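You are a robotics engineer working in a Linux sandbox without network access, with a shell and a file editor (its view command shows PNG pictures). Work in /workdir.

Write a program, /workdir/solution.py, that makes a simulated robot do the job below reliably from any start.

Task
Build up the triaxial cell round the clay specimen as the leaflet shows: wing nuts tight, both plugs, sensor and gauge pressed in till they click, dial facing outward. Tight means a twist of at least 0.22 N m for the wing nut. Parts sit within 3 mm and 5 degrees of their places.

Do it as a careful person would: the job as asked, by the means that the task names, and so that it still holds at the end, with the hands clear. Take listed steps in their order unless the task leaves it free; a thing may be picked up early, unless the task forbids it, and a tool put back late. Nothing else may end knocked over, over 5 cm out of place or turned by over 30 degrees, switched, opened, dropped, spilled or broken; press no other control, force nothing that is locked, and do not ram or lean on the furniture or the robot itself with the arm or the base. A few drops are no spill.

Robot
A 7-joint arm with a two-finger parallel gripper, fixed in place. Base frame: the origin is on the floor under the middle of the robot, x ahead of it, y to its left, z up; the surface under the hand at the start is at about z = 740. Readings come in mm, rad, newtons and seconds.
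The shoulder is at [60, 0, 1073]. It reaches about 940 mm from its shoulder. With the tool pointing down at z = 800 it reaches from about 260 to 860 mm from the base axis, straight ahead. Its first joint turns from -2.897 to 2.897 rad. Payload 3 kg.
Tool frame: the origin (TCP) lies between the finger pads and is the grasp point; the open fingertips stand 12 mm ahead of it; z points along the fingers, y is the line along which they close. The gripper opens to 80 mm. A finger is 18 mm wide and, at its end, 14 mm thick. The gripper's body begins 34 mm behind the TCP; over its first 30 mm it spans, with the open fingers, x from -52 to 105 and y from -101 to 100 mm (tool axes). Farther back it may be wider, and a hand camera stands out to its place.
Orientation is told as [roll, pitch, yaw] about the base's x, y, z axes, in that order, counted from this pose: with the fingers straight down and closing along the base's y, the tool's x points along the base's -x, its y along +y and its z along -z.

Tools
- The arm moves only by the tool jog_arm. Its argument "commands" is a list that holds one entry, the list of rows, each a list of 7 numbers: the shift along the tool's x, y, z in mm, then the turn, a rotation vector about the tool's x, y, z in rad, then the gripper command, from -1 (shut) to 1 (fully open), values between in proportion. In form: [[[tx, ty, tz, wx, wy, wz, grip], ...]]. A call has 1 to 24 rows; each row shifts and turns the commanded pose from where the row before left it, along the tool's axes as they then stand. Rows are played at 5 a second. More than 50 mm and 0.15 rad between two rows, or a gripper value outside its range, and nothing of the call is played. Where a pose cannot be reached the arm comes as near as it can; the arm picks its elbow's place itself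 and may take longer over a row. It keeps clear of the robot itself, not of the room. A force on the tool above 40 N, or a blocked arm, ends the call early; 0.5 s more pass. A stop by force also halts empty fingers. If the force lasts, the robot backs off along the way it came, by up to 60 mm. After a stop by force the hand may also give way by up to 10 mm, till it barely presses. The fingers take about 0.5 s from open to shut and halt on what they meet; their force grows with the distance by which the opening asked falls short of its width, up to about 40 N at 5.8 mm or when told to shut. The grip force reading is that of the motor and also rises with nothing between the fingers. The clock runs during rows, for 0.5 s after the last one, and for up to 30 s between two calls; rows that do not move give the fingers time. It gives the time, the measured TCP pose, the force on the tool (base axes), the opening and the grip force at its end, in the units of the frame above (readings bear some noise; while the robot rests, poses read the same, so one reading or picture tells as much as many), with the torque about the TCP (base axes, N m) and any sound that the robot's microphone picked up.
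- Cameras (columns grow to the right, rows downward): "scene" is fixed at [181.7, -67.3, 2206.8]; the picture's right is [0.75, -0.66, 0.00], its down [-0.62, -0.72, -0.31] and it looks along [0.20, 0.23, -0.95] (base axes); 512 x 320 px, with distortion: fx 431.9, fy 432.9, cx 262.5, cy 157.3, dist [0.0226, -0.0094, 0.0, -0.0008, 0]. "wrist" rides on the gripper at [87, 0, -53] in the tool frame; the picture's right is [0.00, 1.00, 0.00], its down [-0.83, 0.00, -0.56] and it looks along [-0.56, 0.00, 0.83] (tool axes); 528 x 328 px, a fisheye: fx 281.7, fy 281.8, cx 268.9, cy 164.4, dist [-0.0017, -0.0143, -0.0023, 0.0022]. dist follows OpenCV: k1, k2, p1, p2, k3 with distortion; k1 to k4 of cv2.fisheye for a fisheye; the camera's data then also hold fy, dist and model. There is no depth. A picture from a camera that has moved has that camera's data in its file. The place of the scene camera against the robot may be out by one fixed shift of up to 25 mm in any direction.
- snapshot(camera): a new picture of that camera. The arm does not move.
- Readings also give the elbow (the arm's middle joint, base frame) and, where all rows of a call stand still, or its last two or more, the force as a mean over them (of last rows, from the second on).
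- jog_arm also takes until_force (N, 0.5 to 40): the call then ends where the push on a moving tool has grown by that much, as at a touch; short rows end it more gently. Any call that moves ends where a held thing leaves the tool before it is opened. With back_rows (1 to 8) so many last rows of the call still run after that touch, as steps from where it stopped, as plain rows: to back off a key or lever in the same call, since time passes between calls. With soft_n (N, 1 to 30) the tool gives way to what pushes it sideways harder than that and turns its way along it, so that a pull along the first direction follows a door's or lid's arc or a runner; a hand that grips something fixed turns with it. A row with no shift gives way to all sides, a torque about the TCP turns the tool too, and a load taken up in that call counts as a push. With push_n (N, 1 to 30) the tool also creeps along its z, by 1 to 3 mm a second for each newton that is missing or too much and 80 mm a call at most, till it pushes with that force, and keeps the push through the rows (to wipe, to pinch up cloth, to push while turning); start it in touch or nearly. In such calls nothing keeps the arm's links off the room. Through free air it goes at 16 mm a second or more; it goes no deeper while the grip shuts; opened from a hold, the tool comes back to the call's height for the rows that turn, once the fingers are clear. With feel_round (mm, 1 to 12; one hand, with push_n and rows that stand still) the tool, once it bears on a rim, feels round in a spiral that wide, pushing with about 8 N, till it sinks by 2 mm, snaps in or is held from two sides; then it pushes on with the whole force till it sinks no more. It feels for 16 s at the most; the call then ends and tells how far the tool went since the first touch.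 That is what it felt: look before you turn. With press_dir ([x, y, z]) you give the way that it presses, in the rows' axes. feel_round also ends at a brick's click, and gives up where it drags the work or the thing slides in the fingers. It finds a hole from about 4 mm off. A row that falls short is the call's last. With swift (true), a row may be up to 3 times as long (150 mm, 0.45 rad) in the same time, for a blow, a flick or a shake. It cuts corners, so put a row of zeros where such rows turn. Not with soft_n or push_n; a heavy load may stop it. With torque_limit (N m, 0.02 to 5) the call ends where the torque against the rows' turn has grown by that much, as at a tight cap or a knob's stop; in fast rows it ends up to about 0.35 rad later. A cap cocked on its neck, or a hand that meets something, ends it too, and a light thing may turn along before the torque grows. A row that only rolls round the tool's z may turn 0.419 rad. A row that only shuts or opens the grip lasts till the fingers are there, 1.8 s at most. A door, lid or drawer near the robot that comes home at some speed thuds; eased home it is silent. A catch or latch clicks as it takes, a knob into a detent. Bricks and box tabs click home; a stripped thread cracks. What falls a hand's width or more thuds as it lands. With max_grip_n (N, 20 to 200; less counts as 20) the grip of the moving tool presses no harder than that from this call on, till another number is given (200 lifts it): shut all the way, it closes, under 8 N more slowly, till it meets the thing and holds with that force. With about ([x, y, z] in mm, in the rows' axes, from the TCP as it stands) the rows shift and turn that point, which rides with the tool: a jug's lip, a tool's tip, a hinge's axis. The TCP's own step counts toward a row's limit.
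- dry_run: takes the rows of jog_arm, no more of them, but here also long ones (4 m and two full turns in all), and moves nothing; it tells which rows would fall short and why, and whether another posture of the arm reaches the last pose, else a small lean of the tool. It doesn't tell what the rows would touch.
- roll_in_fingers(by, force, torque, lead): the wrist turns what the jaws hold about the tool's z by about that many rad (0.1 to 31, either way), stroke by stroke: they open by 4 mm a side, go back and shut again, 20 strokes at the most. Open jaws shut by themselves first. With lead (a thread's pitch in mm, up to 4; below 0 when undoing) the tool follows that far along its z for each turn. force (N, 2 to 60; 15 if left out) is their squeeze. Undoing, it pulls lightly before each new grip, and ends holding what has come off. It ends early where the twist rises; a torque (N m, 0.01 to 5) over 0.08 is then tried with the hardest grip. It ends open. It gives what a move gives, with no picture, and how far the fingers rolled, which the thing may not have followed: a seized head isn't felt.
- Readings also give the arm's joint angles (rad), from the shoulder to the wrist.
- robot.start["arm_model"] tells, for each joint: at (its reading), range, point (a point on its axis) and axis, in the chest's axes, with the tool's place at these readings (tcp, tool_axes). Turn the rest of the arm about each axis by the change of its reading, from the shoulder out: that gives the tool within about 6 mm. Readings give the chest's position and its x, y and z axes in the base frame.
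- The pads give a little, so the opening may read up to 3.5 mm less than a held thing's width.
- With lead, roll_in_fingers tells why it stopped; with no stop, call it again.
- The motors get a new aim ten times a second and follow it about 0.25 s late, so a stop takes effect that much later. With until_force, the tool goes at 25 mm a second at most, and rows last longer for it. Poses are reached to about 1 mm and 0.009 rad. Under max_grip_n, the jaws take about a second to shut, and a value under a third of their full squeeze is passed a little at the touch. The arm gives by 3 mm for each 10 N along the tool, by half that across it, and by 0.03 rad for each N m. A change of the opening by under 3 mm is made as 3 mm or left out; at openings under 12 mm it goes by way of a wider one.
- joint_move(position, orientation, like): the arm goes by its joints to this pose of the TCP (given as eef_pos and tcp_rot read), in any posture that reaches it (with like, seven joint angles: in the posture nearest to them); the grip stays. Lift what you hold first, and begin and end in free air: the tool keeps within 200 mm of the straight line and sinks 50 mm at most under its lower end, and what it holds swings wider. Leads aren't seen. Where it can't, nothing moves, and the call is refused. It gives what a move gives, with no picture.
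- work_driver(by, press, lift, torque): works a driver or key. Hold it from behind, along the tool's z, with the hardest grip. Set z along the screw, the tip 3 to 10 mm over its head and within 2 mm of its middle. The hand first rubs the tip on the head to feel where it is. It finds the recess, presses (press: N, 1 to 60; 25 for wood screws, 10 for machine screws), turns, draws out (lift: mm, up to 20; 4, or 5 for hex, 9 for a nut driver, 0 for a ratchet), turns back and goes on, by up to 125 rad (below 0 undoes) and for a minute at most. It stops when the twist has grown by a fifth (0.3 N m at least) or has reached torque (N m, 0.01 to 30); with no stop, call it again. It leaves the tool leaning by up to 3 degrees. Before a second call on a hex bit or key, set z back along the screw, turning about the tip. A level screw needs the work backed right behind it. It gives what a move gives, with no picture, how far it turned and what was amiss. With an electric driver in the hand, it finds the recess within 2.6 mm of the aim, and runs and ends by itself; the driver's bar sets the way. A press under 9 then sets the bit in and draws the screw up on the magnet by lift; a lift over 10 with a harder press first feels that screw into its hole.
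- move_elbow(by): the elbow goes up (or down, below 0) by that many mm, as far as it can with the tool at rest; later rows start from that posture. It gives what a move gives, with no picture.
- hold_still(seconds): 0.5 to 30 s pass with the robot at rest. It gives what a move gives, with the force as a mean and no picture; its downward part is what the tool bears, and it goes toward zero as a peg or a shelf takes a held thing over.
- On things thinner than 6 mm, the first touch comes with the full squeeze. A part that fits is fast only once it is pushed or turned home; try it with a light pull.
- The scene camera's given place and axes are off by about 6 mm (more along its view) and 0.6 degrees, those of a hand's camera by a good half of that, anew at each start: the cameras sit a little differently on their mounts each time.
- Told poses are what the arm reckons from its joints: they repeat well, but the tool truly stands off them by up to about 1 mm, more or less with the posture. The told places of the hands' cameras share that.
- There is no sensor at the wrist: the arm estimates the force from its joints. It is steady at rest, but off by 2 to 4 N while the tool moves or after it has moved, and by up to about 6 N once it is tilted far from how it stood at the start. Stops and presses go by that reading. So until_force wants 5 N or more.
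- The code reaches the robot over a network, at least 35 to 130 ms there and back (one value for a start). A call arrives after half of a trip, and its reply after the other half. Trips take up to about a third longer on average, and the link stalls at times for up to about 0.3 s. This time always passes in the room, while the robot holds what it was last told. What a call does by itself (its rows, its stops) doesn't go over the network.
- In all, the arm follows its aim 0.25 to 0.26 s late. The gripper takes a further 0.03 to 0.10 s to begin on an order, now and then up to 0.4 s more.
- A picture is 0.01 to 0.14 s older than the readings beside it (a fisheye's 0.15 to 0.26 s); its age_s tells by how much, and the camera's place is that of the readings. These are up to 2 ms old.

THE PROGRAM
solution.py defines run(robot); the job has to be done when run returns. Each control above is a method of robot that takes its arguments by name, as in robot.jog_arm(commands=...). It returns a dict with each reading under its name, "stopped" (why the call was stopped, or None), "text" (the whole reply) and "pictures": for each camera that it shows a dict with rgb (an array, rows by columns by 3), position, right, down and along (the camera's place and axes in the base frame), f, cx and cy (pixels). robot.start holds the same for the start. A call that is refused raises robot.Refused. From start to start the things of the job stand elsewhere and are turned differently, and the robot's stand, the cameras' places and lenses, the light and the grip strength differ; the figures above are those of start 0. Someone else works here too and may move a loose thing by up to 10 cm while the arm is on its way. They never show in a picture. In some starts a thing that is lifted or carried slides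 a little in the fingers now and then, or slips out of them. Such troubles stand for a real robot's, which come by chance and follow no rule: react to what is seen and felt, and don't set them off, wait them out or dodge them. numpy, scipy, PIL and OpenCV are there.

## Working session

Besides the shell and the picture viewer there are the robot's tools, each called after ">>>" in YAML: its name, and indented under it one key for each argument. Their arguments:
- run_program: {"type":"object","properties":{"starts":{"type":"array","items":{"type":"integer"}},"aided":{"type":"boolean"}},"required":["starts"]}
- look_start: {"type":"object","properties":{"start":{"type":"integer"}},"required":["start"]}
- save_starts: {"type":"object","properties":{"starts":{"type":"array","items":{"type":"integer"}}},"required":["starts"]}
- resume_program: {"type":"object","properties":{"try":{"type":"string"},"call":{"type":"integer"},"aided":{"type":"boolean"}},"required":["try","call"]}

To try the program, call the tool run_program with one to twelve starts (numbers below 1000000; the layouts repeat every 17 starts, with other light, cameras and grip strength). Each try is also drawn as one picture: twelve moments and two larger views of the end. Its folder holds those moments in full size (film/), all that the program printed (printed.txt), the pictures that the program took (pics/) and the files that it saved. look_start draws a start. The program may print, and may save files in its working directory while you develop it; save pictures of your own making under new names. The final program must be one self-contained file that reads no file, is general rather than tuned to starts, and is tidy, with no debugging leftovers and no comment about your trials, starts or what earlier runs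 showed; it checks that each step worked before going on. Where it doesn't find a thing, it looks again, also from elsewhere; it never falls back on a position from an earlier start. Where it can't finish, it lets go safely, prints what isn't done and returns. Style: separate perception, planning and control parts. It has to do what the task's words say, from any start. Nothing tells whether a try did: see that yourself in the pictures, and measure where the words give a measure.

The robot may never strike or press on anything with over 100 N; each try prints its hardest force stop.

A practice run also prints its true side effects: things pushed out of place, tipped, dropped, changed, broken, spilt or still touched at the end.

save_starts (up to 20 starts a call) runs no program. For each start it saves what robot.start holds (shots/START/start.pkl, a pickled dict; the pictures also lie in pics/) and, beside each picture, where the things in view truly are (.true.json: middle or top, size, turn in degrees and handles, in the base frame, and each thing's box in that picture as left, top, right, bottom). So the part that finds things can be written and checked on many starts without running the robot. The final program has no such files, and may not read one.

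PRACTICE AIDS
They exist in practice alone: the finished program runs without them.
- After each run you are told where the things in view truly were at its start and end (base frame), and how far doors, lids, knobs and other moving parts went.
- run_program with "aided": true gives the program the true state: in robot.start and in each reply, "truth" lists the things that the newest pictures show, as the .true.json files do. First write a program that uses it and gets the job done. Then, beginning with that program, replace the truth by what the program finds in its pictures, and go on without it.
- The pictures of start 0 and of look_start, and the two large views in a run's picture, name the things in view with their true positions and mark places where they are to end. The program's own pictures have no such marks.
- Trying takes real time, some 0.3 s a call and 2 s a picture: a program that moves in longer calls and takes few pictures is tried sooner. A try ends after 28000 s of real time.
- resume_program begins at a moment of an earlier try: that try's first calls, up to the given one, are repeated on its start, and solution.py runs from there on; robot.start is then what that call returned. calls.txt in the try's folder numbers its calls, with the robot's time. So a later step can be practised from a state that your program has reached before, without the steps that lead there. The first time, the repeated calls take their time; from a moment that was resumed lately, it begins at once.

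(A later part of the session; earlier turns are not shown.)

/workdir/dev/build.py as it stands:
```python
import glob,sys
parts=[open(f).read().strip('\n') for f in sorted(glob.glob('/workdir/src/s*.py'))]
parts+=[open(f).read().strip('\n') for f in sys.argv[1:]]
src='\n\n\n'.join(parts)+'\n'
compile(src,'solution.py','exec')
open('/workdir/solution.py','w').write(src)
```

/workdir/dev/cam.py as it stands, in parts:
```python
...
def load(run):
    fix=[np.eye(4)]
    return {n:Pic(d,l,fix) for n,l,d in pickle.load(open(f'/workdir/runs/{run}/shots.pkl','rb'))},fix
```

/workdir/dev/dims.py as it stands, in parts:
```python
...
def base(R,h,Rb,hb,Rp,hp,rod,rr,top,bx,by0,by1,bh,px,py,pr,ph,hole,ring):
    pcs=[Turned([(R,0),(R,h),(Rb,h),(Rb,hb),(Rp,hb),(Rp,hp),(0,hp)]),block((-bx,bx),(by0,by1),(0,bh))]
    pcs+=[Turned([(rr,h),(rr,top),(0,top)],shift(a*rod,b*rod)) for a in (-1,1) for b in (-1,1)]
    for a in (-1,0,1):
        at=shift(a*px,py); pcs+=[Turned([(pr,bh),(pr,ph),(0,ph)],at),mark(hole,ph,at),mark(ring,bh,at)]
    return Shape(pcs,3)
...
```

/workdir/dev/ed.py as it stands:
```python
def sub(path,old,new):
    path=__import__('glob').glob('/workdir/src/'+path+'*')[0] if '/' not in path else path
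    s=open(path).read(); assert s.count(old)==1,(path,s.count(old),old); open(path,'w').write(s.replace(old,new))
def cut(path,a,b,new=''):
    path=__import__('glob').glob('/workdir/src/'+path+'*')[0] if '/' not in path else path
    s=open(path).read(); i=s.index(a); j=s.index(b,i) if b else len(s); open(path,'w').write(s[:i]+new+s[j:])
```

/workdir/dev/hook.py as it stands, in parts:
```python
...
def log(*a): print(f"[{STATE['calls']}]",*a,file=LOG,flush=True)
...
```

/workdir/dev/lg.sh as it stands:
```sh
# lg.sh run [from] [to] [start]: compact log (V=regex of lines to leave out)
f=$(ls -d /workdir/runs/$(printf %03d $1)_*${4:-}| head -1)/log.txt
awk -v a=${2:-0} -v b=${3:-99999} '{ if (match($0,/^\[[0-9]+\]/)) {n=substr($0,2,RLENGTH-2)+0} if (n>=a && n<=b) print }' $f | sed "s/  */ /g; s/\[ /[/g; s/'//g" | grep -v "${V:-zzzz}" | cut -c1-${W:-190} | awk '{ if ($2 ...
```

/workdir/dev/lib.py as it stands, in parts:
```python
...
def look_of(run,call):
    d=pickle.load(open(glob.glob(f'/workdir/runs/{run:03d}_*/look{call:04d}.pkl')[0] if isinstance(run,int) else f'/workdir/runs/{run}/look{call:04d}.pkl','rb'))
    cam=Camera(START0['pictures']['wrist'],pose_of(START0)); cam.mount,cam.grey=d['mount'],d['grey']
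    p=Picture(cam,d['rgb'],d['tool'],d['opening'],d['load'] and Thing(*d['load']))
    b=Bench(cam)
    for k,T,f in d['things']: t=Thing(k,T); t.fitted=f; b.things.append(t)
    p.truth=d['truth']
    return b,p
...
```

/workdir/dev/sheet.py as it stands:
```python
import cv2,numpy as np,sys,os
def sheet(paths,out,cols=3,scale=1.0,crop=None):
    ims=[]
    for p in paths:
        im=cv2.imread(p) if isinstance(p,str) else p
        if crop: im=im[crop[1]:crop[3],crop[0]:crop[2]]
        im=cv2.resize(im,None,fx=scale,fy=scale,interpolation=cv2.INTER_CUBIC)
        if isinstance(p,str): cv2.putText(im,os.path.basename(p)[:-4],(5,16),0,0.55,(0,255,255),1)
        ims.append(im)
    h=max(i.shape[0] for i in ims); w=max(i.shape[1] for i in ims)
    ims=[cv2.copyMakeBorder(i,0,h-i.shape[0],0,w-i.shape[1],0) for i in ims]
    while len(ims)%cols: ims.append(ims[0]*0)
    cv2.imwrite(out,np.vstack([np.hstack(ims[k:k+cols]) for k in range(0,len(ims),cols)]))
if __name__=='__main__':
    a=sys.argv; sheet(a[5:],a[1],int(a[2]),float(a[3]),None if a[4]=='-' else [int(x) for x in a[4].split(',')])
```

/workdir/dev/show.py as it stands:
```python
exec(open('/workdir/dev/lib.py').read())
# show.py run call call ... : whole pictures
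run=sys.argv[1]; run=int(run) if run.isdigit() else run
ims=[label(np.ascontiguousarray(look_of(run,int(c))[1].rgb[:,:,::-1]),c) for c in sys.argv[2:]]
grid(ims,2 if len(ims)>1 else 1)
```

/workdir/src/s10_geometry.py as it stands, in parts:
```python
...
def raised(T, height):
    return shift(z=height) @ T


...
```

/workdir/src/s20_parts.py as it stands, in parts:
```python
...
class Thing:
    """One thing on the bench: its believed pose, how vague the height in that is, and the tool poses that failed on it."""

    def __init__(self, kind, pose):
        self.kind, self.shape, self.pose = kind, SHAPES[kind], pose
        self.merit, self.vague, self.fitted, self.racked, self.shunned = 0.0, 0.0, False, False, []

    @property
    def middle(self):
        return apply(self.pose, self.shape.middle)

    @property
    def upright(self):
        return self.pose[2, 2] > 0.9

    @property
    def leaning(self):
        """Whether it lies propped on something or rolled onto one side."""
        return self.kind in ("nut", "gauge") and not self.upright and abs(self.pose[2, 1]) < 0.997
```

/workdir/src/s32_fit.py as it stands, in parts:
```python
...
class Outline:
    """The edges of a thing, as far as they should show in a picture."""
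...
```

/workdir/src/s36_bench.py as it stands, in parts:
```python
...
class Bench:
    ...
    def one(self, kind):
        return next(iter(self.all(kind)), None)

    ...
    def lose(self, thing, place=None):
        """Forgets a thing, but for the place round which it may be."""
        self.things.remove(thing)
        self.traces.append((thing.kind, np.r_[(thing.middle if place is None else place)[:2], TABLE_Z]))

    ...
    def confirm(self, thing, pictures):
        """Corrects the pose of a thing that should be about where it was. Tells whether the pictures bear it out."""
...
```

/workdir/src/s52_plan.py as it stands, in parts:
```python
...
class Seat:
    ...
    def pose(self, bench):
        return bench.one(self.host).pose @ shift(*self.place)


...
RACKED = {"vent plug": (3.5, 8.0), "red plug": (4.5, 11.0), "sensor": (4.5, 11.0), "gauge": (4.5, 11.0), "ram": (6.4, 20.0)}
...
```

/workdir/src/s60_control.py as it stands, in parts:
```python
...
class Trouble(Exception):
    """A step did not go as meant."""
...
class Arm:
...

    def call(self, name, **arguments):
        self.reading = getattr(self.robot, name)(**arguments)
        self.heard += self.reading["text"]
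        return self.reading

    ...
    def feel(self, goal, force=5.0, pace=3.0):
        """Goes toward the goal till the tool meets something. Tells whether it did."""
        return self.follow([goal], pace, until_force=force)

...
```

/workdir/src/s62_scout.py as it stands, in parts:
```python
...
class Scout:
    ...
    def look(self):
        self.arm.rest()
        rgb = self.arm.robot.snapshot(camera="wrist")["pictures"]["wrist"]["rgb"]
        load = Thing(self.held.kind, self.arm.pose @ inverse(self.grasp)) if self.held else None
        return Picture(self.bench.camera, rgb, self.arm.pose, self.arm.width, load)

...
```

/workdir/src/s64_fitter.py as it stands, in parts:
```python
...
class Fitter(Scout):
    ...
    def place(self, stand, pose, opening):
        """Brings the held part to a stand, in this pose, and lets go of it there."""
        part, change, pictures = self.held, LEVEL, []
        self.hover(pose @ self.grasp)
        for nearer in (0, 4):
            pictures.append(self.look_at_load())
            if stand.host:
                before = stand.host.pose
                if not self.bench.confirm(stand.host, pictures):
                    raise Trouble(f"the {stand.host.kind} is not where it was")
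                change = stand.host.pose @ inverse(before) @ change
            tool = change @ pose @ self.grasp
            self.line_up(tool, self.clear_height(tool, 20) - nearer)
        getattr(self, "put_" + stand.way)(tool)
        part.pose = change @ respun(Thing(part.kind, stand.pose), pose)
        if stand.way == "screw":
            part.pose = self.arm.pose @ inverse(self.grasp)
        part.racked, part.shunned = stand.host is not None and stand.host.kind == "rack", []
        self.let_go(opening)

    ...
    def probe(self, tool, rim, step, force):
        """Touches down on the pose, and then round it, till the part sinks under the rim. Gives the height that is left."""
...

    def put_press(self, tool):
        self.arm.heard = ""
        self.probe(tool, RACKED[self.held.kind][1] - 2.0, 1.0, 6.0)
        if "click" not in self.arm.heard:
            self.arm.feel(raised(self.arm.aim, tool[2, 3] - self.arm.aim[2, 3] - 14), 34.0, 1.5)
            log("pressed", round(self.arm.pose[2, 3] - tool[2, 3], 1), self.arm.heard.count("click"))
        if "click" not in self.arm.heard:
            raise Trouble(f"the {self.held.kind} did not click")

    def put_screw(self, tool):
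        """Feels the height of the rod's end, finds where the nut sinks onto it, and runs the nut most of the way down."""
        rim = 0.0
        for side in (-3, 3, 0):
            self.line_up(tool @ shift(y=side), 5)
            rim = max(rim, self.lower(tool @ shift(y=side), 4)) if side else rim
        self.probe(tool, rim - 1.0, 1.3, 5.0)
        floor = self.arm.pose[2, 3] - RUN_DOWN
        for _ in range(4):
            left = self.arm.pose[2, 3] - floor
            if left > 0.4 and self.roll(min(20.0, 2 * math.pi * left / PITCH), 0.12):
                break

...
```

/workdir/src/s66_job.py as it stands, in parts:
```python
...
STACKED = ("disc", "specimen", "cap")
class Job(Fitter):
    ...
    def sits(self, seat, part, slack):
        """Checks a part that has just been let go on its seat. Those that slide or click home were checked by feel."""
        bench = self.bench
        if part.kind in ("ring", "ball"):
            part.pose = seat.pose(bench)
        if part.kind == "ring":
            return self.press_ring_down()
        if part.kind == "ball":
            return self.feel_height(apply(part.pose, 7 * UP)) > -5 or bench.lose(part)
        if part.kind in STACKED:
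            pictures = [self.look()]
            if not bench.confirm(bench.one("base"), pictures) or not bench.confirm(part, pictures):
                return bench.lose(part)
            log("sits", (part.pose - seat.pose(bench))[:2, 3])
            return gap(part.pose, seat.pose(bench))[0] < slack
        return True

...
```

>>> run_program:
  starts: [52,55,57,60]
  aided: true

```text
start 52: the program ran to its end; ended at 604 s after 385 calls; force stops 0; side effects: none; picture: runs/035_start52/film.png
truly, at the start (base frame, mm): cell base middle [585.0, 388.0, 837.0], turned -46.0 degrees; red sealing ring middle [256.0, 430.0, 759.0], turned -46.0 degrees; porous disc middle [141.0, 500.0, 760.0], turned -46.0 degrees; clay specimen middle [799.0, 8.0, 778.0], turned 127.0 degrees; porous disc middle [193.0, 549.0, 760.0], turned -46.0 degrees; brass loading cap middle [599.0, 140.0, 750.0], turned -41.0 degrees; clear cell wall middle [415.0, 505.0, 812.0], turned -53.0 degrees; blue cell head middle [446.0, 680.0, 763.0], turned -140.0 degrees; loading ram middle [834.0, -61.0, 778.0], turned -92.0 degrees; wing nut middle [554.0, 88.0, 749.0], turned 138.0 degrees; wing nut middle [899.0, -44.0, 749.0], turned 83.0 degrees; wing nut middle [703.0, -10.0, 749.0], turned -159.0 degrees; wing nut middle [521.0, 222.0, 749.0], turned -115.0 degrees; yellow vent plug middle [734.0, -57.0, 748.0], turned 26.0 degrees; blue pressure sensor middle [699.0, 291.0, 751.0], turned 81.0 degrees; pressure gauge middle [462.0, 234.0, 751.0], turned -177.0 degrees
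truly, at the end (base frame, mm): cell base middle [585.0, 388.0, 837.0], turned -46.0 degrees; red sealing ring middle [603.0, 406.0, 764.0], turned 118.0 degrees; porous disc middle [141.0, 500.0, 760.0], turned -46.0 degrees; clay specimen middle [799.0, 8.0, 778.0], turned 127.0 degrees; porous disc middle [193.0, 550.0, 760.0], turned -46.0 degrees; brass loading cap middle [599.0, 140.0, 750.0], turned -41.0 degrees; steel ball middle [805.0, 178.0, 747.0], turned 151.0 degrees; clear cell wall middle [602.0, 406.0, 839.0], turned 95.0 degrees; blue cell head middle [383.0, 527.0, 806.0], turned -23.0 degrees; loading ram middle [834.0, -61.0, 778.0], turned -92.0 degrees; wing nut middle [554.0, 88.0, 749.0], turned 138.0 degrees; wing nut middle [899.0, -44.0, 749.0], turned 83.0 degrees; wing nut middle [703.0, -10.0, 749.0], turned -159.0 degrees; wing nut middle [521.0, 222.0, 749.0], turned -115.0 degrees; yellow vent plug middle [383.0, 527.0, 843.0], turned 157.0 degrees; blue pressure sensor middle [699.0, 291.0, 751.0], turned 81.0 degrees
238 the vent plug did not click; 296 the vent plug did not click; 377 the vent plug did not click; 380 the arm did not arrive; Trouble('the arm did not arrive')
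undone ['vent plug'] calls 385 pics 69 cpu 148 t 604.1

start 55: the program ran to its end; ended at 1194 s after 923 calls; force stops 0; side effects: none; picture: runs/035_start55/film.png
truly, at the start (base frame, mm): cell base middle [474.0, 356.0, 837.0], turned 104.0 degrees; red sealing ring middle [218.0, 411.0, 759.0], turned -46.0 degrees; porous disc middle [102.0, 479.0, 760.0], turned -46.0 degrees; clay specimen middle [704.0, 282.0, 778.0], turned -156.0 degrees; porous disc middle [153.0, 529.0, 760.0], turned -46.0 degrees; brass loading cap middle [360.0, 199.0, 750.0], turned 19.0 degrees; clear cell wall middle [331.0, 518.0, 812.0], turned -52.0 degrees; blue cell head middle [363.0, 715.0, 763.0], turned 23.0 degrees; loading ram middle [909.0, 44.0, 778.0], turned 177.0 degrees; wing nut middle [550.0, 79.0, 749.0], turned 105.0 degrees; wing nut middle [538.0, 182.0, 749.0], turned -141.0 degrees; wing nut middle [815.0, -67.0, 749.0], turned -1.0 degrees; wing nut middle [855.0, 76.0, 749.0], turned 121.0 degrees; yellow vent plug middle [453.0, 53.0, 748.0], turned -174.0 degrees; blue pressure sensor middle [745.0, 153.0, 751.0], turned 125.0 degrees; pressure gauge middle [632.0, 44.0, 751.0], turned 104.0 degrees
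truly, at the end (base frame, mm): cell base middle [474.0, 356.0, 837.0], turned 104.0 degrees; red sealing ring middle [449.0, 351.0, 764.0], turned -78.0 degrees; clay specimen middle [704.0, 282.0, 778.0], turned -156.0 degrees; porous disc middle [150.0, 525.0, 760.0], turned -46.0 degrees; brass loading cap middle [360.0, 199.0, 750.0], turned 19.0 degrees; clear cell wall middle [449.0, 351.0, 839.0], turned -65.0 degrees; blue cell head middle [342.0, 605.0, 763.0], turned 113.0 degrees; loading ram middle [909.0, 44.0, 778.0], turned 177.0 degrees; wing nut middle [550.0, 79.0, 749.0], turned 105.0 degrees; wing nut middle [538.0, 182.0, 749.0], turned -141.0 degrees; wing nut middle [815.0, -67.0, 749.0], turned -1.0 degrees; wing nut middle [855.0, 76.0, 749.0], turned 121.0 degrees; blue pressure sensor middle [745.0, 153.0, 751.0], turned 125.0 degrees; pressure gauge middle [632.0, 44.0, 751.0], turned 104.0 degrees; red blanking plug middle [741.0, 21.0, 750.0], turned 81.0 degrees; leaflet middle [921.0, 323.0, 873.0], turned -34.0 degrees
223 the base is not where it was; 311 the vent plug did not click; 365 the vent plug did not click; 473 the vent plug does not go in; 558 the vent plug did not click; 612 the vent plug did not click; 666 oes not come to rest at its height; 744 the vent plug did not click; 747 he part slipped out of the fingers; seek vent plug; 921 he vent plug is nowhere to be seen; Trouble('the vent plug is nowhere to be seen')
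undone ['vent plug'] calls 923 pics 164 cpu 197 t 1194.0

start 57: the program ran to its end; ended at 936 s after 742 calls; force stops 1, the hardest at 40 N; side effects: none; picture: runs/035_start57/film.png
truly, at the start (base frame, mm): cell base middle [476.0, 348.0, 837.0], turned -36.0 degrees; red sealing ring middle [275.0, 462.0, 759.0], turned -46.0 degrees; porous disc middle [158.0, 530.0, 760.0], turned -46.0 degrees; clay specimen middle [655.0, -35.0, 778.0], turned 66.0 degrees; porous disc middle [209.0, 580.0, 760.0], turned -46.0 degrees; brass loading cap middle [493.0, 113.0, 750.0], turned 43.0 degrees; steel ball middle [596.0, 97.0, 747.0], turned -91.0 degrees; clear cell wall middle [446.0, 595.0, 812.0], turned 98.0 degrees; blue cell head middle [301.0, 705.0, 763.0], turned -65.0 degrees; loading ram middle [608.0, 23.0, 778.0], turned 94.0 degrees; wing nut middle [726.0, -104.0, 749.0], turned -117.0 degrees; wing nut middle [839.0, -34.0, 749.0], turned 116.0 degrees; wing nut middle [788.0, -170.0, 749.0], turned -91.0 degrees; wing nut middle [669.0, 255.0, 749.0], turned -69.0 degrees; yellow vent plug middle [678.0, 66.0, 748.0], turned 105.0 degrees; blue pressure sensor middle [791.0, -116.0, 751.0], turned -130.0 degrees
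truly, at the end (base frame, mm): cell base middle [476.0, 348.0, 837.0], turned -36.0 degrees; red sealing ring middle [491.0, 370.0, 764.0], turned -96.0 degrees; porous disc middle [158.0, 530.0, 760.0], turned -46.0 degrees; clay specimen middle [655.0, -35.0, 778.0], turned 66.0 degrees; porous disc middle [209.0, 580.0, 760.0], turned -46.0 degrees; brass loading cap middle [493.0, 143.0, 750.0], turned 48.0 degrees; clear cell wall middle [491.0, 370.0, 839.0], turned 80.0 degrees; blue cell head middle [495.0, 32.0, 763.0], turned 176.0 degrees; loading ram middle [608.0, 23.0, 778.0], turned 94.0 degrees; wing nut middle [726.0, -104.0, 749.0], turned -117.0 degrees; wing nut middle [839.0, -34.0, 749.0], turned 116.0 degrees; wing nut middle [788.0, -170.0, 749.0], turned -91.0 degrees; wing nut middle [669.0, 255.0, 749.0], turned -69.0 degrees; yellow vent plug middle [563.0, -29.0, 748.0], turned 121.0 degrees; blue pressure sensor middle [791.0, -116.0, 751.0], turned -130.0 degrees; pressure gauge middle [583.0, -66.0, 751.0], turned -94.0 degrees
276 the vent plug did not click; 334 the vent plug did not click; 441 the vent plug does not go in; 530 the vent plug did not click; 562 the vent plug is not where it was; seek vent plug; 740 he vent plug is nowhere to be seen; Trouble('the vent plug is nowhere to be seen')
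undone ['vent plug'] calls 742 pics 132 cpu 174 t 936.1

start 60: the program ran to its end; ended at 1024 s after 790 calls; force stops 0; side effects: none; picture: runs/035_start60/film.png
truly, at the start (base frame, mm): cell base middle [493.0, 437.0, 837.0], turned 124.0 degrees; red sealing ring middle [184.0, 507.0, 759.0], turned -42.0 degrees; porous disc middle [63.0, 566.0, 760.0], turned -42.0 degrees; clay specimen middle [735.0, -15.0, 778.0], turned 147.0 degrees; porous disc middle [111.0, 620.0, 760.0], turned -42.0 degrees; brass loading cap middle [549.0, 260.0, 750.0], turned 29.0 degrees; clear cell wall middle [476.0, 672.0, 812.0], turned 136.0 degrees; blue cell head middle [270.0, 768.0, 763.0], turned 61.0 degrees; loading ram middle [685.0, 403.0, 778.0], turned -7.0 degrees; wing nut middle [461.0, 206.0, 749.0], turned 61.0 degrees; wing nut middle [695.0, 115.0, 749.0], turned -29.0 degrees; wing nut middle [627.0, -2.0, 749.0], turned 54.0 degrees; wing nut middle [905.0, 121.0, 749.0], turned -166.0 degrees; yellow vent plug middle [559.0, 191.0, 748.0], turned 171.0 degrees; blue pressure sensor middle [737.0, 273.0, 751.0], turned -111.0 degrees; pressure gauge middle [603.0, 83.0, 751.0], turned -4.0 degrees
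truly, at the end (base frame, mm): cell base middle [493.0, 437.0, 837.0], turned 123.0 degrees; red sealing ring middle [471.0, 423.0, 764.0], turned -53.0 degrees; porous disc middle [63.0, 566.0, 760.0], turned -42.0 degrees; clay specimen middle [735.0, -15.0, 778.0], turned 147.0 degrees; porous disc middle [111.0, 620.0, 760.0], turned -42.0 degrees; steel ball middle [825.0, 211.0, 747.0], turned -64.0 degrees; clear cell wall middle [471.0, 423.0, 839.0], turned -55.0 degrees; blue cell head middle [541.0, 183.0, 763.0], turned -5.0 degrees; loading ram middle [685.0, 403.0, 778.0], turned -7.0 degrees; wing nut middle [695.0, 115.0, 749.0], turned -29.0 degrees; wing nut middle [627.0, -2.0, 749.0], turned 54.0 degrees; wing nut middle [905.0, 121.0, 749.0], turned -166.0 degrees; blue pressure sensor middle [737.0, 273.0, 751.0], turned -111.0 degrees; pressure gauge middle [604.0, 82.0, 751.0], turned -7.0 degrees; red blanking plug middle [709.0, 343.0, 750.0], turned -137.0 degrees; drilled parts block middle [682.0, 223.0, 752.0], turned -45.0 degrees
200 the head is not where it was; seek head; 235 he part slipped out of the fingers; seek head; 272 the base is not where it was; 350 the vent plug did not click; 440 the vent plug did not click; 525 the vent plug did not click; 607 the vent plug did not click; 610 he part slipped out of the fingers; seek vent plug; 788 he vent plug is nowhere to be seen; Trouble('the vent plug is nowhere to be seen')
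undone ['vent plug'] calls 790 pics 154 cpu 192 t 1023.8
```

```bash
cd /workdir; N=32 bash dev/lg.sh 35 185 245 52; echo; N=14 bash dev/lg.sh 35 290 312 55; grep -h pressed runs/035_*/log.txt | tr '\n' ' '
```

```text
 | L-0.0 [-0.4-0.
[187] CHECKPOINT cell wall t 306.2 cpu 124
[187] PICK head [445.4 680.8 763. ] cost 12 tilt 8 8 -> slide base w 32.0 True 43.0
[192] confirm head True 0.56 moved [0.3 0.2 0. ] 0.001 TB [0.2 -1. -0. ] t0 y-140
[195] confirm head True 0.93 moved [0. -0. 0.] 0.002 TB [0.2 -1. -0. ] t0 y-140 | L-0.3 [0.-0.4]
[201] picked True 31.9
[205] in hand head TB [1.2 -1. -0.5] t0 y-46
[205] confirm base True 0.09 moved [-0.6 -0.5 -0. ] 0.001 TB [1.2 -0.4 0.7] t0 y-46
[208] in hand head TB [0.7 -0.8 -0. ] t0 y-46
[208] confirm base True 0.17 moved [0.1 0.1 -0. ] 0.0 TB [1.1 -0.4 0.7] t0 y-46 | L0.1 [0.60.1]
[213] CHECKPOINT cell head t 346.7 cpu 130
[213] PICK vent plug [735.3 -55.8 748. ] cost 16 tilt 30 60 -> press head w 16.0 True 27.0
[218] confirm vent plug True 0.54 moved [0.4 1.2 -0. ] 0.023 TB [-1.8 -2.2 -0. ] t90 y26
[221] confirm vent plug True 0.76 moved [0.7 -0.2 0. ] 0.022 TB [-2.4 -2.2 -0. ] t90 y26 | L-0.6 [-0.1-0.2]
[228] picked True 14.6
[232] in hand vent plug TB [-0.1 -0.7 2.3] t0 y-106
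[232] confirm head True 0.45 moved [1.1 0.5 0. ] 0.008 TB [0.2 -1. -0. ] t0 y-46
[235] in hand vent plug TB [-0.1 -1.2 1.4] t0 y-106
[235] confirm head True 0.92 moved [-0. 0.1 0. ] 0.0 TB [0.2 -1. -0. ] t0 y-46 | L0.7 [0.30.1]
[238] jog_ until_force=34.0 [575.5 374.1 938.7] F [-6.1, -2.7, 32.2] w 14.6 [heard: snap]
[238] pressed -0.7 0
[238] TROUBLE place the vent plug did not click
[238] PUT BACK
[239] jog_ [575.5 374.7 976.8] F [-1.0, 0.0, 1.1] w 14.6 [heard: pop]
[243] in hand vent plug TB [-3.1 -1.8 0.2] t91 y-143

 | L0.2 [-0.10.3]
[294] picked True 14.6
[299] in hand vent plug TB [-0. 0.6 0.3] t0 y16
[299] confirm head True 0.49 moved [0.2 -0. -0. ] 0.004 TB [0.3 0.4 0. ] t0 y104
[302] in hand vent plug TB [0.9 -0.1 0.8] t0 y15
[302] confirm head True 0.74 moved [-0. -0. -0.] 0.0 TB [0.3 0.4 0. ] t0 y104 | L6.8 [-0.3-0.1] | L6.9 [-0.7-0.2] | L1.6 [0.2-0.1]
[311] jog_ until_force=34.0 [492.3 361.3 936.9] F [-1.5, -2.4, 34.8] w 14.6 [heard: snap]
[311] pressed -2.3 0
[311] TROUBLE place the vent plug did not click
[311] PUT BACK
[312] jog_ [491.3 361.4 978.4] F [-0.5, 0.6, 1.0] w 14.3 [heard: pop]
[238] pressed -0.7 0 [296] pressed 0.7 0 [377] pressed 0.4 0 [311] pressed -2.3 0 [365] pressed -4.8 0 [558] pressed -2.0 0 [612] pressed -1.5 0 [744] pressed -2.3 0 [276] pressed -1.0 0 [334] pressed -1.2 0 [530] pressed -0.9 0 [350] pressed -2.4 0 [440] pressed -1.3 0 [525] pressed -2.1 0 [607] pressed -1.0 0 
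```

```bash
cd /workdir && ls -la --time-style=full-iso runs/035_start55/*.pkl | awk '{print $7,$9}' | sed 's/\.[0-9]* / /; s/runs.035_start55.//' | awk 'NR%28==1' | paste - - - -; grep -h "confirm vent plug" runs/035_*/log.txt | awk 'NR%4==0' | sed 's/  */ /g' | cut -c1-110 | head -12; grep -h "confirm base" runs/035_*/log.txt | awk '{printf "%s ",$5}'; echo; N=24 V="in hand" bash dev/lg.sh 35 192 275 60; python3 dev/show.py 035_start55 223 && cp dev/out.png dev/o1.png && python3 dev/show.py 035_start60 272 && python3 -c "
import cv2,numpy as np
cv2.imwrite('dev/out.png',np.hstack([cv2.imread('dev/o1.png'),cv2.imread('dev/out.png')]))"
```

```text
02:50:50 cp136.pkl	02:49:11 look0099.pkl	02:52:47 look0270.pkl	02:55:40 look0501.pkl
02:58:07 look0671.pkl	02:59:39 look0813.pkl		
[276] confirm vent plug True 0.49 moved [-0. -0.1 0. ] 0.011 TB [-1.3 0.4 -0. ] t90 y-64
[356] confirm vent plug True 0.39 moved [ 0.6 3.5 -0. ] 0.026 TB [1.1 0.7 0. ] t90 y150
[344] confirm vent plug True 0.48 moved [-1.9 -0.4 -0. ] 0.005 TB [1.7 0.6 0. ] t90 y98
[506] confirm vent plug True 0.33 moved [-4.3 -1.2 0. ] 3.142 TB [2.4 0.5 0. ] t90 y-81
[541] confirm vent plug True 0.6 moved [ 0.1 0.2 -0. ] 0.002 TB [0.6 1.3 0. ] t90 y-31
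[649] confirm vent plug True 0.59 moved [ 0.4 -0.1 0. ] 0.021 TB [0.6 0.6 0. ] t90 y-30
[725] confirm vent plug True 0.44 moved [0.3 0.4 0. ] 0.028 TB [ 0. -0.4 -0. ] t90 y-180
[246] confirm vent plug True 0.43 moved [3.5 0.4 0. ] 0.005 TB [-0.5 -0.4 -0. ] t90 y0
[316] confirm vent plug True 0.77 moved [-0.5 0.1 0. ] 0.028 TB [-0.1 -1.5 -0. ] t90 y-1
[477] confirm vent plug True 0.82 moved [ 0.1 -0. 0. ] 0.006 TB [-0.5 -1.1 -0. ] t90 y-1
[330] confirm vent plug True 0.47 moved [-0.2 -0.4 -0. ] 0.015 TB [ 1.1 0.3 -0. ] t90 y171
[391] confirm vent plug True 0.64 moved [0. 0.1 0. ] 0.01 TB [ 1.2 0. -0. ] t90 y81
0.25 0.47 0.36 0.6 0.09 0.17 0.64 0.64 0.26 0.39 0.25 0.53 0.07 0.38 0.1 0.2 0.21 0.23 0.22 0.22 0.21 0.28 0.45 0.34 0.58 0.1 0.2 0.61 0.6 0.58 0.65 0.19 0.38 0.25 0.4 0.0 0.43 0.11 0.22 0.3 0.29 0.29 
 | L0.2 [0.2-0.1]
[195] CHECKPOINT cell wall t 301.1 cpu 128
[195] PICK head [270.2 767.8 763. ] cost 12 tilt 8 8 -> slide base w 32.0 True 43.0
[200] confirm head False 0.0 moved [0. 0. 0.] 0.0 TB [-14.2 54.2 0. ] t0 y64
[200] TROUBLE pick the head is not where it was
[201] SEEK head
[218] found [256.9 821.4 763. ] 0.7214600208421224 TB [-0.9 0.6 0. ] t0 y64
[218] PICK head [256.9 821.4 763. ] cost 13 tilt 24 24 -> slide base w 32.0 True 43.0
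[223] confirm head True 0.45 moved [-0.1 -0.3 -0. ] 0.0 TB [-0.8 0.9 0. ] t0 y64
[226] confirm head True 0.88 moved [0.2 0.4 -0. ] 0.001 TB [-1. 0.6 0. ] t0 y64 | L0.1 [-0.1-0.6]
[233] picked True 31.0
[235] jog_ [437.1 624.8 954.7] F [-1.4, -0.6, -0.2] w 0.0 [heard: thud, stopped in row 8: the held thing left the tool]
[235] TROUBLE place the part slipped out of the fingers
[236] SEEK head
[253] found [420.9 666.2 763. ] 0.776755906686032 TB [0.1 0.8 -0. ] t0 y99
[253] PICK head [420.9 666.2 763. ] cost 12 tilt 0 0 -> slide base w 32.0 True 43.0
[258] confirm head True 0.62 moved [-0.3 -0.2 0. ] 0.001 TB [0.3 1. -0. ] t0 y99
[261] confirm head True 0.91 moved [0.1 0. 0. ] 0.001 TB [0.2 0.9 -0. ] t0 y99 | L0.1 [-0.10.1]
[268] picked True 31.9
[272] confirm base False 0.0 moved [0. 0. 0.] 0.0 TB [0.2 0.3 0.8] t0 y124
[272] TROUBLE place the base is not where it was
[272] PUT BACK
```

View /workdir/dev/out.png

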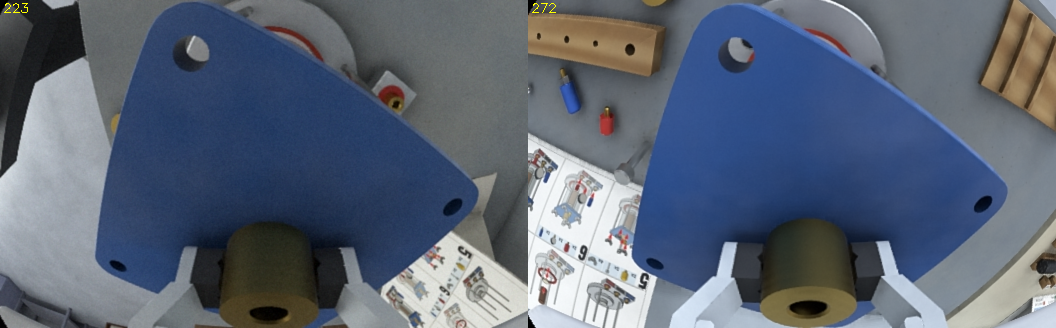

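```bash
cd /workdir
python3 - <<'E'
exec(open('/workdir/dev/ed.py').read())
cut('s64','    def put_press(','    def put_screw','''    def put_press(self, tool):
        """Finds the socket, and pushes harder and harder till the part is heard to go home."""
        self.arm.heard = ""
        self.probe(tool, RACKED[self.held.kind][1] - 3.0, 1.0, 6.0)
        for force in (14.0, 24.0, 34.0):
            if self.arm.clicked:
                return
            self.arm.feel(raised(self.arm.aim, tool[2, 3] - self.arm.aim[2, 3] - 14), force, 1.5)
            log("pressed", force, round(self.arm.pose[2, 3] - tool[2, 3], 1), self.arm.clicked)
        if not self.arm.clicked:
            raise Trouble(f"the {self.held.kind} did not click")

''')
sub('s60','''    def call(self, name''','''    @property
    def clicked(self):
        """Whether a push fit has been heard to go home, and not to come out again."""
        return max(self.heard.rfind("snap"), self.heard.rfind("click")) > self.heard.rfind("pop")

    def call(self, name''')
sub('s64','''            if stand.host:
''','''            if stand.host and Outline(pictures[-1], stand.host).share > 0.45:
''')
sub('s66','''        if part.kind in STACKED:
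            pictures = [self.look()]
            if not bench.confirm(bench.one("base"), pictures) or not bench.confirm(part, pictures):
                return bench.lose(part)
''','''        if part.kind == "wall":
            bench.confirm(bench.one("base"), [self.look()])
            part.pose = seat.pose(bench)
        if part.kind in STACKED:
            pictures = [self.look()]
            if not bench.confirm(bench.one("base"), pictures) or not bench.confirm(part, pictures):
                return bench.lose(part)
''')
E
cat > dev/n4.py <<'E'
exec(open('/workdir/dev/lib.py').read())
import re
for run in ('035_start52','035_start55','035_start60','033_start64'):
    L=open(f'/workdir/runs/{run}/log.txt').read(); out=[]
    for c,k in re.findall(r'\[(\d+)\] confirm (base|head) ',L)[:16]:
        try: b,p=look_of(run,int(c))
        except Exception: continue
        if p.load: out.append(f"{p.load.kind[:4]}/{k[0]}:{Outline(p,b.one(k)).share:.2f}")
    print(*out)
E
python3 dev/n4.py; echo '{"save":true}' > dev/cfg.json; python3 dev/build.py dev/hook.py
```

```text
ring/b:0.93 ring/b:0.62 wall/b:0.89 wall/b:0.86 head/b:0.22 head/b:0.22 vent/h:0.78 vent/h:0.79 vent/h:0.97 vent/h:0.95 vent/h:0.97 vent/h:0.94
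ring/b:0.93 ring/b:0.59 wall/b:0.78 wall/b:0.78 head/b:0.18 head/b:0.21 head/b:0.20 vent/h:1.00 vent/h:0.98 vent/h:0.84
ring/b:0.66 ring/b:0.45 wall/b:1.00 wall/b:0.94 head/b:0.10 head/b:0.24 head/b:0.23 vent/h:0.99
nut/h:0.64 nut/h:0.68 nut/h:0.70 nut/h:0.66 nut/h:0.84 nut/h:0.85 nut/h:0.84 nut/h:0.85
```

```bash
cd /workdir && sed -i 's/stand.host).share > 0.45/stand.host).share > 0.38/' src/s64_fitter.py && python3 dev/build.py dev/hook.py
```

```text
(no output)
```

>>> run_program:
  starts: [51,52,53,54,55,56,58,59,60,62,63]
  aided: true

```text
start 51: the program ran to its end; ended at 1694 s after 912 calls; force stops 0; side effects: none; picture: runs/036_start51/film.png
truly, at the start (base frame, mm): cell base middle [525.0, 409.0, 837.0], turned -48.0 degrees; red sealing ring middle [258.0, 420.0, 759.0], turned -30.0 degrees; porous disc middle [128.0, 454.0, 760.0], turned -30.0 degrees; clay specimen middle [702.0, 251.0, 778.0], turned 102.0 degrees; porous disc middle [163.0, 516.0, 760.0], turned -30.0 degrees; brass loading cap middle [358.0, 318.0, 750.0], turned -173.0 degrees; steel ball middle [513.0, 168.0, 747.0], turned -83.0 degrees; clear cell wall middle [420.0, 577.0, 812.0], turned -26.0 degrees; blue cell head middle [232.0, 705.0, 763.0], turned -21.0 degrees; loading ram middle [298.0, 259.0, 778.0], turned 156.0 degrees; wing nut middle [481.0, 99.0, 749.0], turned 35.0 degrees; wing nut middle [878.0, 74.0, 749.0], turned -13.0 degrees; wing nut middle [758.0, -42.0, 749.0], turned 4.0 degrees; wing nut middle [801.0, 122.0, 749.0], turned -176.0 degrees; yellow vent plug middle [362.0, 158.0, 748.0], turned -82.0 degrees; blue pressure sensor middle [579.0, 265.0, 751.0], turned -142.0 degrees
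truly, at the end (base frame, mm): cell base middle [535.0, 374.0, 837.0], turned -27.0 degrees; red sealing ring middle [547.0, 398.0, 764.0], turned -27.0 degrees; clay specimen middle [547.0, 399.0, 835.0], turned 60.0 degrees; clear cell wall middle [547.0, 397.0, 839.0], turned -23.0 degrees; blue cell head middle [547.0, 398.0, 931.0], turned -26.0 degrees; loading ram middle [298.0, 259.0, 778.0], turned 156.0 degrees; wing nut middle [480.0, 120.0, 752.0], turned -150.0 degrees; wing nut middle [618.0, 421.0, 935.0], turned 154.0 degrees; yellow vent plug middle [362.0, 158.0, 748.0], turned -82.0 degrees; blue pressure sensor middle [582.0, 265.0, 751.0], turned 138.0 degrees; pressure gauge middle [453.0, 249.0, 751.0], turned 98.0 degrees; red blanking plug middle [655.0, 235.0, 750.0], turned -155.0 degrees; ball holder middle [599.0, 111.0, 748.0], turned -45.0 degrees; drilled parts block middle [670.0, 144.0, 752.0], turned -49.0 degrees; leaflet middle [889.0, 296.0, 873.0], turned -38.0 degrees
328 the red plug is not where it was; 494 the head is not where it was; 571 the head is not where it was; 643 the head is not where it was; 714 the head is not where it was; 787 the head is not where it was; 858 the head is not where it was; 910 the wing nut 2 could not be fitted; Trouble('the wing nut 2 could not be fitted')
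undone ['wing nut 2'] calls 912 pics 157 cpu 287 t 1693.7

start 52: the simulator could not run this start; take another

start 53: the simulator could not run this start; take another

start 54: the simulator could not run this start; take another

start 55: the program ran to its end; ended at 3054 s after 1302 calls; force stops 0; side effects: none; picture: runs/036_start55/film.png
truly, at the start (base frame, mm): cell base middle [474.0, 356.0, 837.0], turned 104.0 degrees; red sealing ring middle [218.0, 411.0, 759.0], turned -46.0 degrees; porous disc middle [102.0, 479.0, 760.0], turned -46.0 degrees; clay specimen middle [704.0, 282.0, 778.0], turned -156.0 degrees; porous disc middle [153.0, 529.0, 760.0], turned -46.0 degrees; brass loading cap middle [360.0, 199.0, 750.0], turned 19.0 degrees; clear cell wall middle [331.0, 518.0, 812.0], turned -52.0 degrees; blue cell head middle [363.0, 715.0, 763.0], turned 23.0 degrees; loading ram middle [909.0, 44.0, 778.0], turned 177.0 degrees; wing nut middle [550.0, 79.0, 749.0], turned 105.0 degrees; wing nut middle [538.0, 182.0, 749.0], turned -141.0 degrees; wing nut middle [815.0, -67.0, 749.0], turned -1.0 degrees; wing nut middle [855.0, 76.0, 749.0], turned 121.0 degrees; yellow vent plug middle [453.0, 53.0, 748.0], turned -174.0 degrees; blue pressure sensor middle [745.0, 153.0, 751.0], turned 125.0 degrees; pressure gauge middle [632.0, 44.0, 751.0], turned 104.0 degrees
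truly, at the end (base frame, mm): cell base middle [483.0, 362.0, 837.0], turned 102.0 degrees; red sealing ring middle [458.0, 357.0, 764.0], turned -79.0 degrees; clear cell wall middle [458.0, 357.0, 839.0], turned -67.0 degrees; blue cell head middle [458.0, 357.0, 929.0], turned 102.0 degrees; loading ram middle [909.0, 44.0, 778.0], turned 177.0 degrees; wing nut middle [498.0, 420.0, 938.0], turned -104.0 degrees; wing nut middle [395.0, 398.0, 938.0], turned 49.0 degrees; wing nut middle [520.0, 316.0, 937.0], turned 39.0 degrees; wing nut middle [417.0, 294.0, 937.0], turned 24.0 degrees; yellow vent plug middle [453.0, 53.0, 748.0], turned -174.0 degrees; blue pressure sensor middle [745.0, 153.0, 751.0], turned 125.0 degrees; pressure gauge middle [632.0, 44.0, 751.0], turned 104.0 degrees; red blanking plug middle [741.0, 21.0, 750.0], turned 81.0 degrees; ribbed parts board middle [180.0, 450.0, 748.0], turned -46.0 degrees
668 he part slipped out of the fingers; seek nut; 1300 the nut is not where it was; Missing('the nut is not where it was')
undone ['vent plug'] calls 1302 pics 200 cpu 329 t 3054.2

start 56: the simulator could not run this start; take another

start 58: the simulator could not run this start; take another

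start 59: the program ran to its end; ended at 1832 s after 784 calls; force stops 0; side effects: none; picture: runs/036_start59/film.png
truly, at the start (base frame, mm): cell base middle [533.0, 392.0, 837.0], turned -45.0 degrees; red sealing ring middle [268.0, 430.0, 759.0], turned -53.0 degrees; porous disc middle [161.0, 513.0, 760.0], turned -53.0 degrees; clay specimen middle [785.0, -43.0, 778.0], turned -47.0 degrees; porous disc middle [219.0, 556.0, 760.0], turned -53.0 degrees; brass loading cap middle [542.0, 217.0, 750.0], turned -9.0 degrees; steel ball middle [755.0, -3.0, 747.0], turned -15.0 degrees; clear cell wall middle [609.0, 601.0, 812.0], turned 102.0 degrees; blue cell head middle [279.0, 732.0, 763.0], turned 57.0 degrees; loading ram middle [698.0, 65.0, 778.0], turned -149.0 degrees; wing nut middle [443.0, 247.0, 749.0], turned 64.0 degrees; wing nut middle [720.0, 324.0, 749.0], turned -86.0 degrees; wing nut middle [738.0, 42.0, 749.0], turned 36.0 degrees; wing nut middle [558.0, 98.0, 749.0], turned -27.0 degrees; yellow vent plug middle [659.0, 8.0, 748.0], turned -52.0 degrees; blue pressure sensor middle [622.0, -20.0, 751.0], turned -79.0 degrees
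truly, at the end (base frame, mm): cell base middle [533.0, 392.0, 837.0], turned -45.0 degrees; red sealing ring middle [551.0, 411.0, 764.0], turned -113.0 degrees; clear cell wall middle [552.0, 410.0, 839.0], turned -79.0 degrees; blue cell head middle [552.0, 411.0, 929.0], turned -45.0 degrees; loading ram middle [698.0, 65.0, 778.0], turned -149.0 degrees; wing nut middle [442.0, 173.0, 748.0], turned 112.0 degrees; wing nut middle [552.0, 485.0, 939.0], turned -27.0 degrees; wing nut middle [627.0, 410.0, 938.0], turned 158.0 degrees; yellow vent plug middle [659.0, 8.0, 748.0], turned -52.0 degrees; blue pressure sensor middle [622.0, -20.0, 751.0], turned -79.0 degrees; pressure gauge middle [641.0, 140.0, 758.0], turned -167.0 degrees; red blanking plug middle [639.0, -62.0, 750.0], turned 174.0 degrees; ball holder middle [675.0, 152.0, 748.0], turned -32.0 degrees; drilled parts block middle [718.0, 188.0, 752.0], turned -45.0 degrees; leaflet middle [964.0, 380.0, 873.0], turned -43.0 degrees
435 he part slipped out of the fingers; seek nut; 691 the nut is not where it was; seek nut; 782 the wing nut 4 could not be fitted; Trouble('the wing nut 4 could not be fitted')
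undone ['wing nut 4'] calls 784 pics 134 cpu 415 t 1831.6

start 60: the simulator could not run this start; take another

start 62: the simulator could not run this start; take another

start 63: the program ran to its end; ended at 5975 s after 2687 calls; force stops 0; side effects: none; picture: runs/036_start63/film.png
truly, at the start (base frame, mm): cell base middle [546.0, -153.0, 837.0], turned 2.0 degrees; red sealing ring middle [348.0, 52.0, 759.0], turned -97.0 degrees; porous disc middle [327.0, 186.0, 760.0], turned -97.0 degrees; clay specimen middle [377.0, -515.0, 778.0], turned 60.0 degrees; porous disc middle [399.0, 177.0, 760.0], turned -97.0 degrees; brass loading cap middle [464.0, -675.0, 750.0], turned 131.0 degrees; steel ball middle [407.0, -676.0, 747.0], turned 98.0 degrees; clear cell wall middle [506.0, 41.0, 812.0], turned -3.0 degrees; blue cell head middle [610.0, 200.0, 763.0], turned -66.0 degrees; loading ram middle [326.0, -650.0, 778.0], turned 50.0 degrees; wing nut middle [315.0, -147.0, 749.0], turned 101.0 degrees; wing nut middle [358.0, -254.0, 749.0], turned 109.0 degrees; wing nut middle [569.0, -374.0, 749.0], turned -87.0 degrees; wing nut middle [319.0, -347.0, 749.0], turned 153.0 degrees; yellow vent plug middle [401.0, -354.0, 748.0], turned -76.0 degrees; blue pressure sensor middle [430.0, -598.0, 751.0], turned -81.0 degrees
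truly, at the end (base frame, mm): cell base middle [547.0, -152.0, 837.0], turned 2.0 degrees; red sealing ring middle [547.0, -127.0, 764.0], turned -110.0 degrees; porous disc middle [547.0, -128.0, 793.0], turned 144.0 degrees; clay specimen middle [548.0, -132.0, 835.0], turned 108.0 degrees; porous disc middle [549.0, -135.0, 876.0], turned -126.0 degrees; brass loading cap middle [549.0, -136.0, 890.0], turned 13.0 degrees; clear cell wall middle [546.0, -126.0, 839.0], turned -19.0 degrees; blue cell head middle [546.0, -126.0, 929.0], turned 1.0 degrees; loading ram middle [579.0, -113.0, 949.0], turned -95.0 degrees; wing nut middle [495.0, -181.0, 936.0], turned 111.0 degrees; wing nut middle [492.0, -75.0, 936.0], turned 31.0 degrees; wing nut middle [598.0, -72.0, 936.0], turned 49.0 degrees; wing nut middle [601.0, -178.0, 936.0], turned 25.0 degrees; yellow vent plug middle [547.0, -163.0, 929.0], turned -43.0 degrees; blue pressure sensor middle [495.0, -244.0, 798.0], turned -136.0 degrees; pressure gauge middle [550.0, -242.0, 806.0], turned 1.0 degrees
518 the fingers did not get the nut; seek nut; 777 there is no way there; 814 oes not come to rest at its height; 1971 the vent plug did not click; 2086 oes not come to rest at its height; 2136 oes not come to rest at its height; 2189 oes not come to rest at its height; 2243 oes not come to rest at its height; 2274 there is no way there; 2459 the red plug does not go in; 2626 the base is not where it was; undone [] calls 2687 pics 403 cpu 589 t 5975.4
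```

```bash
cd /workdir; free -g | head -2; for d in runs/036_*; do echo $d $(ls $d | wc -l) $(ls -lt --time-style=+%H:%M $d/log.txt | awk '{print $6}') $(ls -t --time-style=+%H:%M -l $d | sed -n 2p | awk '{print $6,$7}') "$(grep CHECK $d/log.txt | tail -1)" "$(tail -1 $d/log.txt | cut -c1-70)"; done; dmesg 2>/dev/null | tail -3; cat /sys/fs/cgroup/memory.max /sys/fs/cgroup/memory.peak 2>/dev/null; ps aux --sort=-rss | head -4 | cut -c1-150
```

```text
               total        used        free      shared  buff/cache   available
Mem:               3           0           3           0           0           3
runs/036_start51 174 04:31 04:31 film [449] CHECKPOINT wing nut 1 t 959.6 cpu 194 [910] TROUBLE fit the wing nut 2 could not be fitted
runs/036_start52 34 03:50 03:57 look0119.pkl  
runs/036_start53 37 03:50 03:57 look0131.pkl  
runs/036_start54 35 03:50 03:56 look0123.pkl  
runs/036_start55 221 04:56 04:58 film [1253] CHECKPOINT level t 2869.4 cpu 327 [1300] TROUBLE turn_nut the nut is not where it was
runs/036_start56 23 03:52 03:54 look0075.pkl  
runs/036_start58 23 03:53 03:54 look0075.pkl  
runs/036_start59 153 04:33 04:34 film [669] CHECKPOINT wing nut 3 t 1544.3 cpu 285 [782] TROUBLE fit the wing nut 4 could not be fitted
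runs/036_start60 23 03:51 03:54 look0075.pkl  
runs/036_start62 23 03:51 03:54 look0075.pkl  
runs/036_start63 430 05:36 05:38 film [2685] CHECKPOINT sensor t 5972.5 cpu 589 [2685] CHECKPOINT sensor t 5972.5 cpu 589
USER       PID %CPU %MEM    VSZ   RSS TTY      STAT START   TIME COMMAND
root         1  0.5  0.3  66380 14032 ?        S<Ll Dec26   2:21 /process_api --firecracker-init --addr 0.0.0.0:2024 --max-ws-buffer-size 32768 --bloc
agent    11138  0.0  0.1   7112  4208 ?        R    05:40   0:00 ps aux --sort=-rss
```

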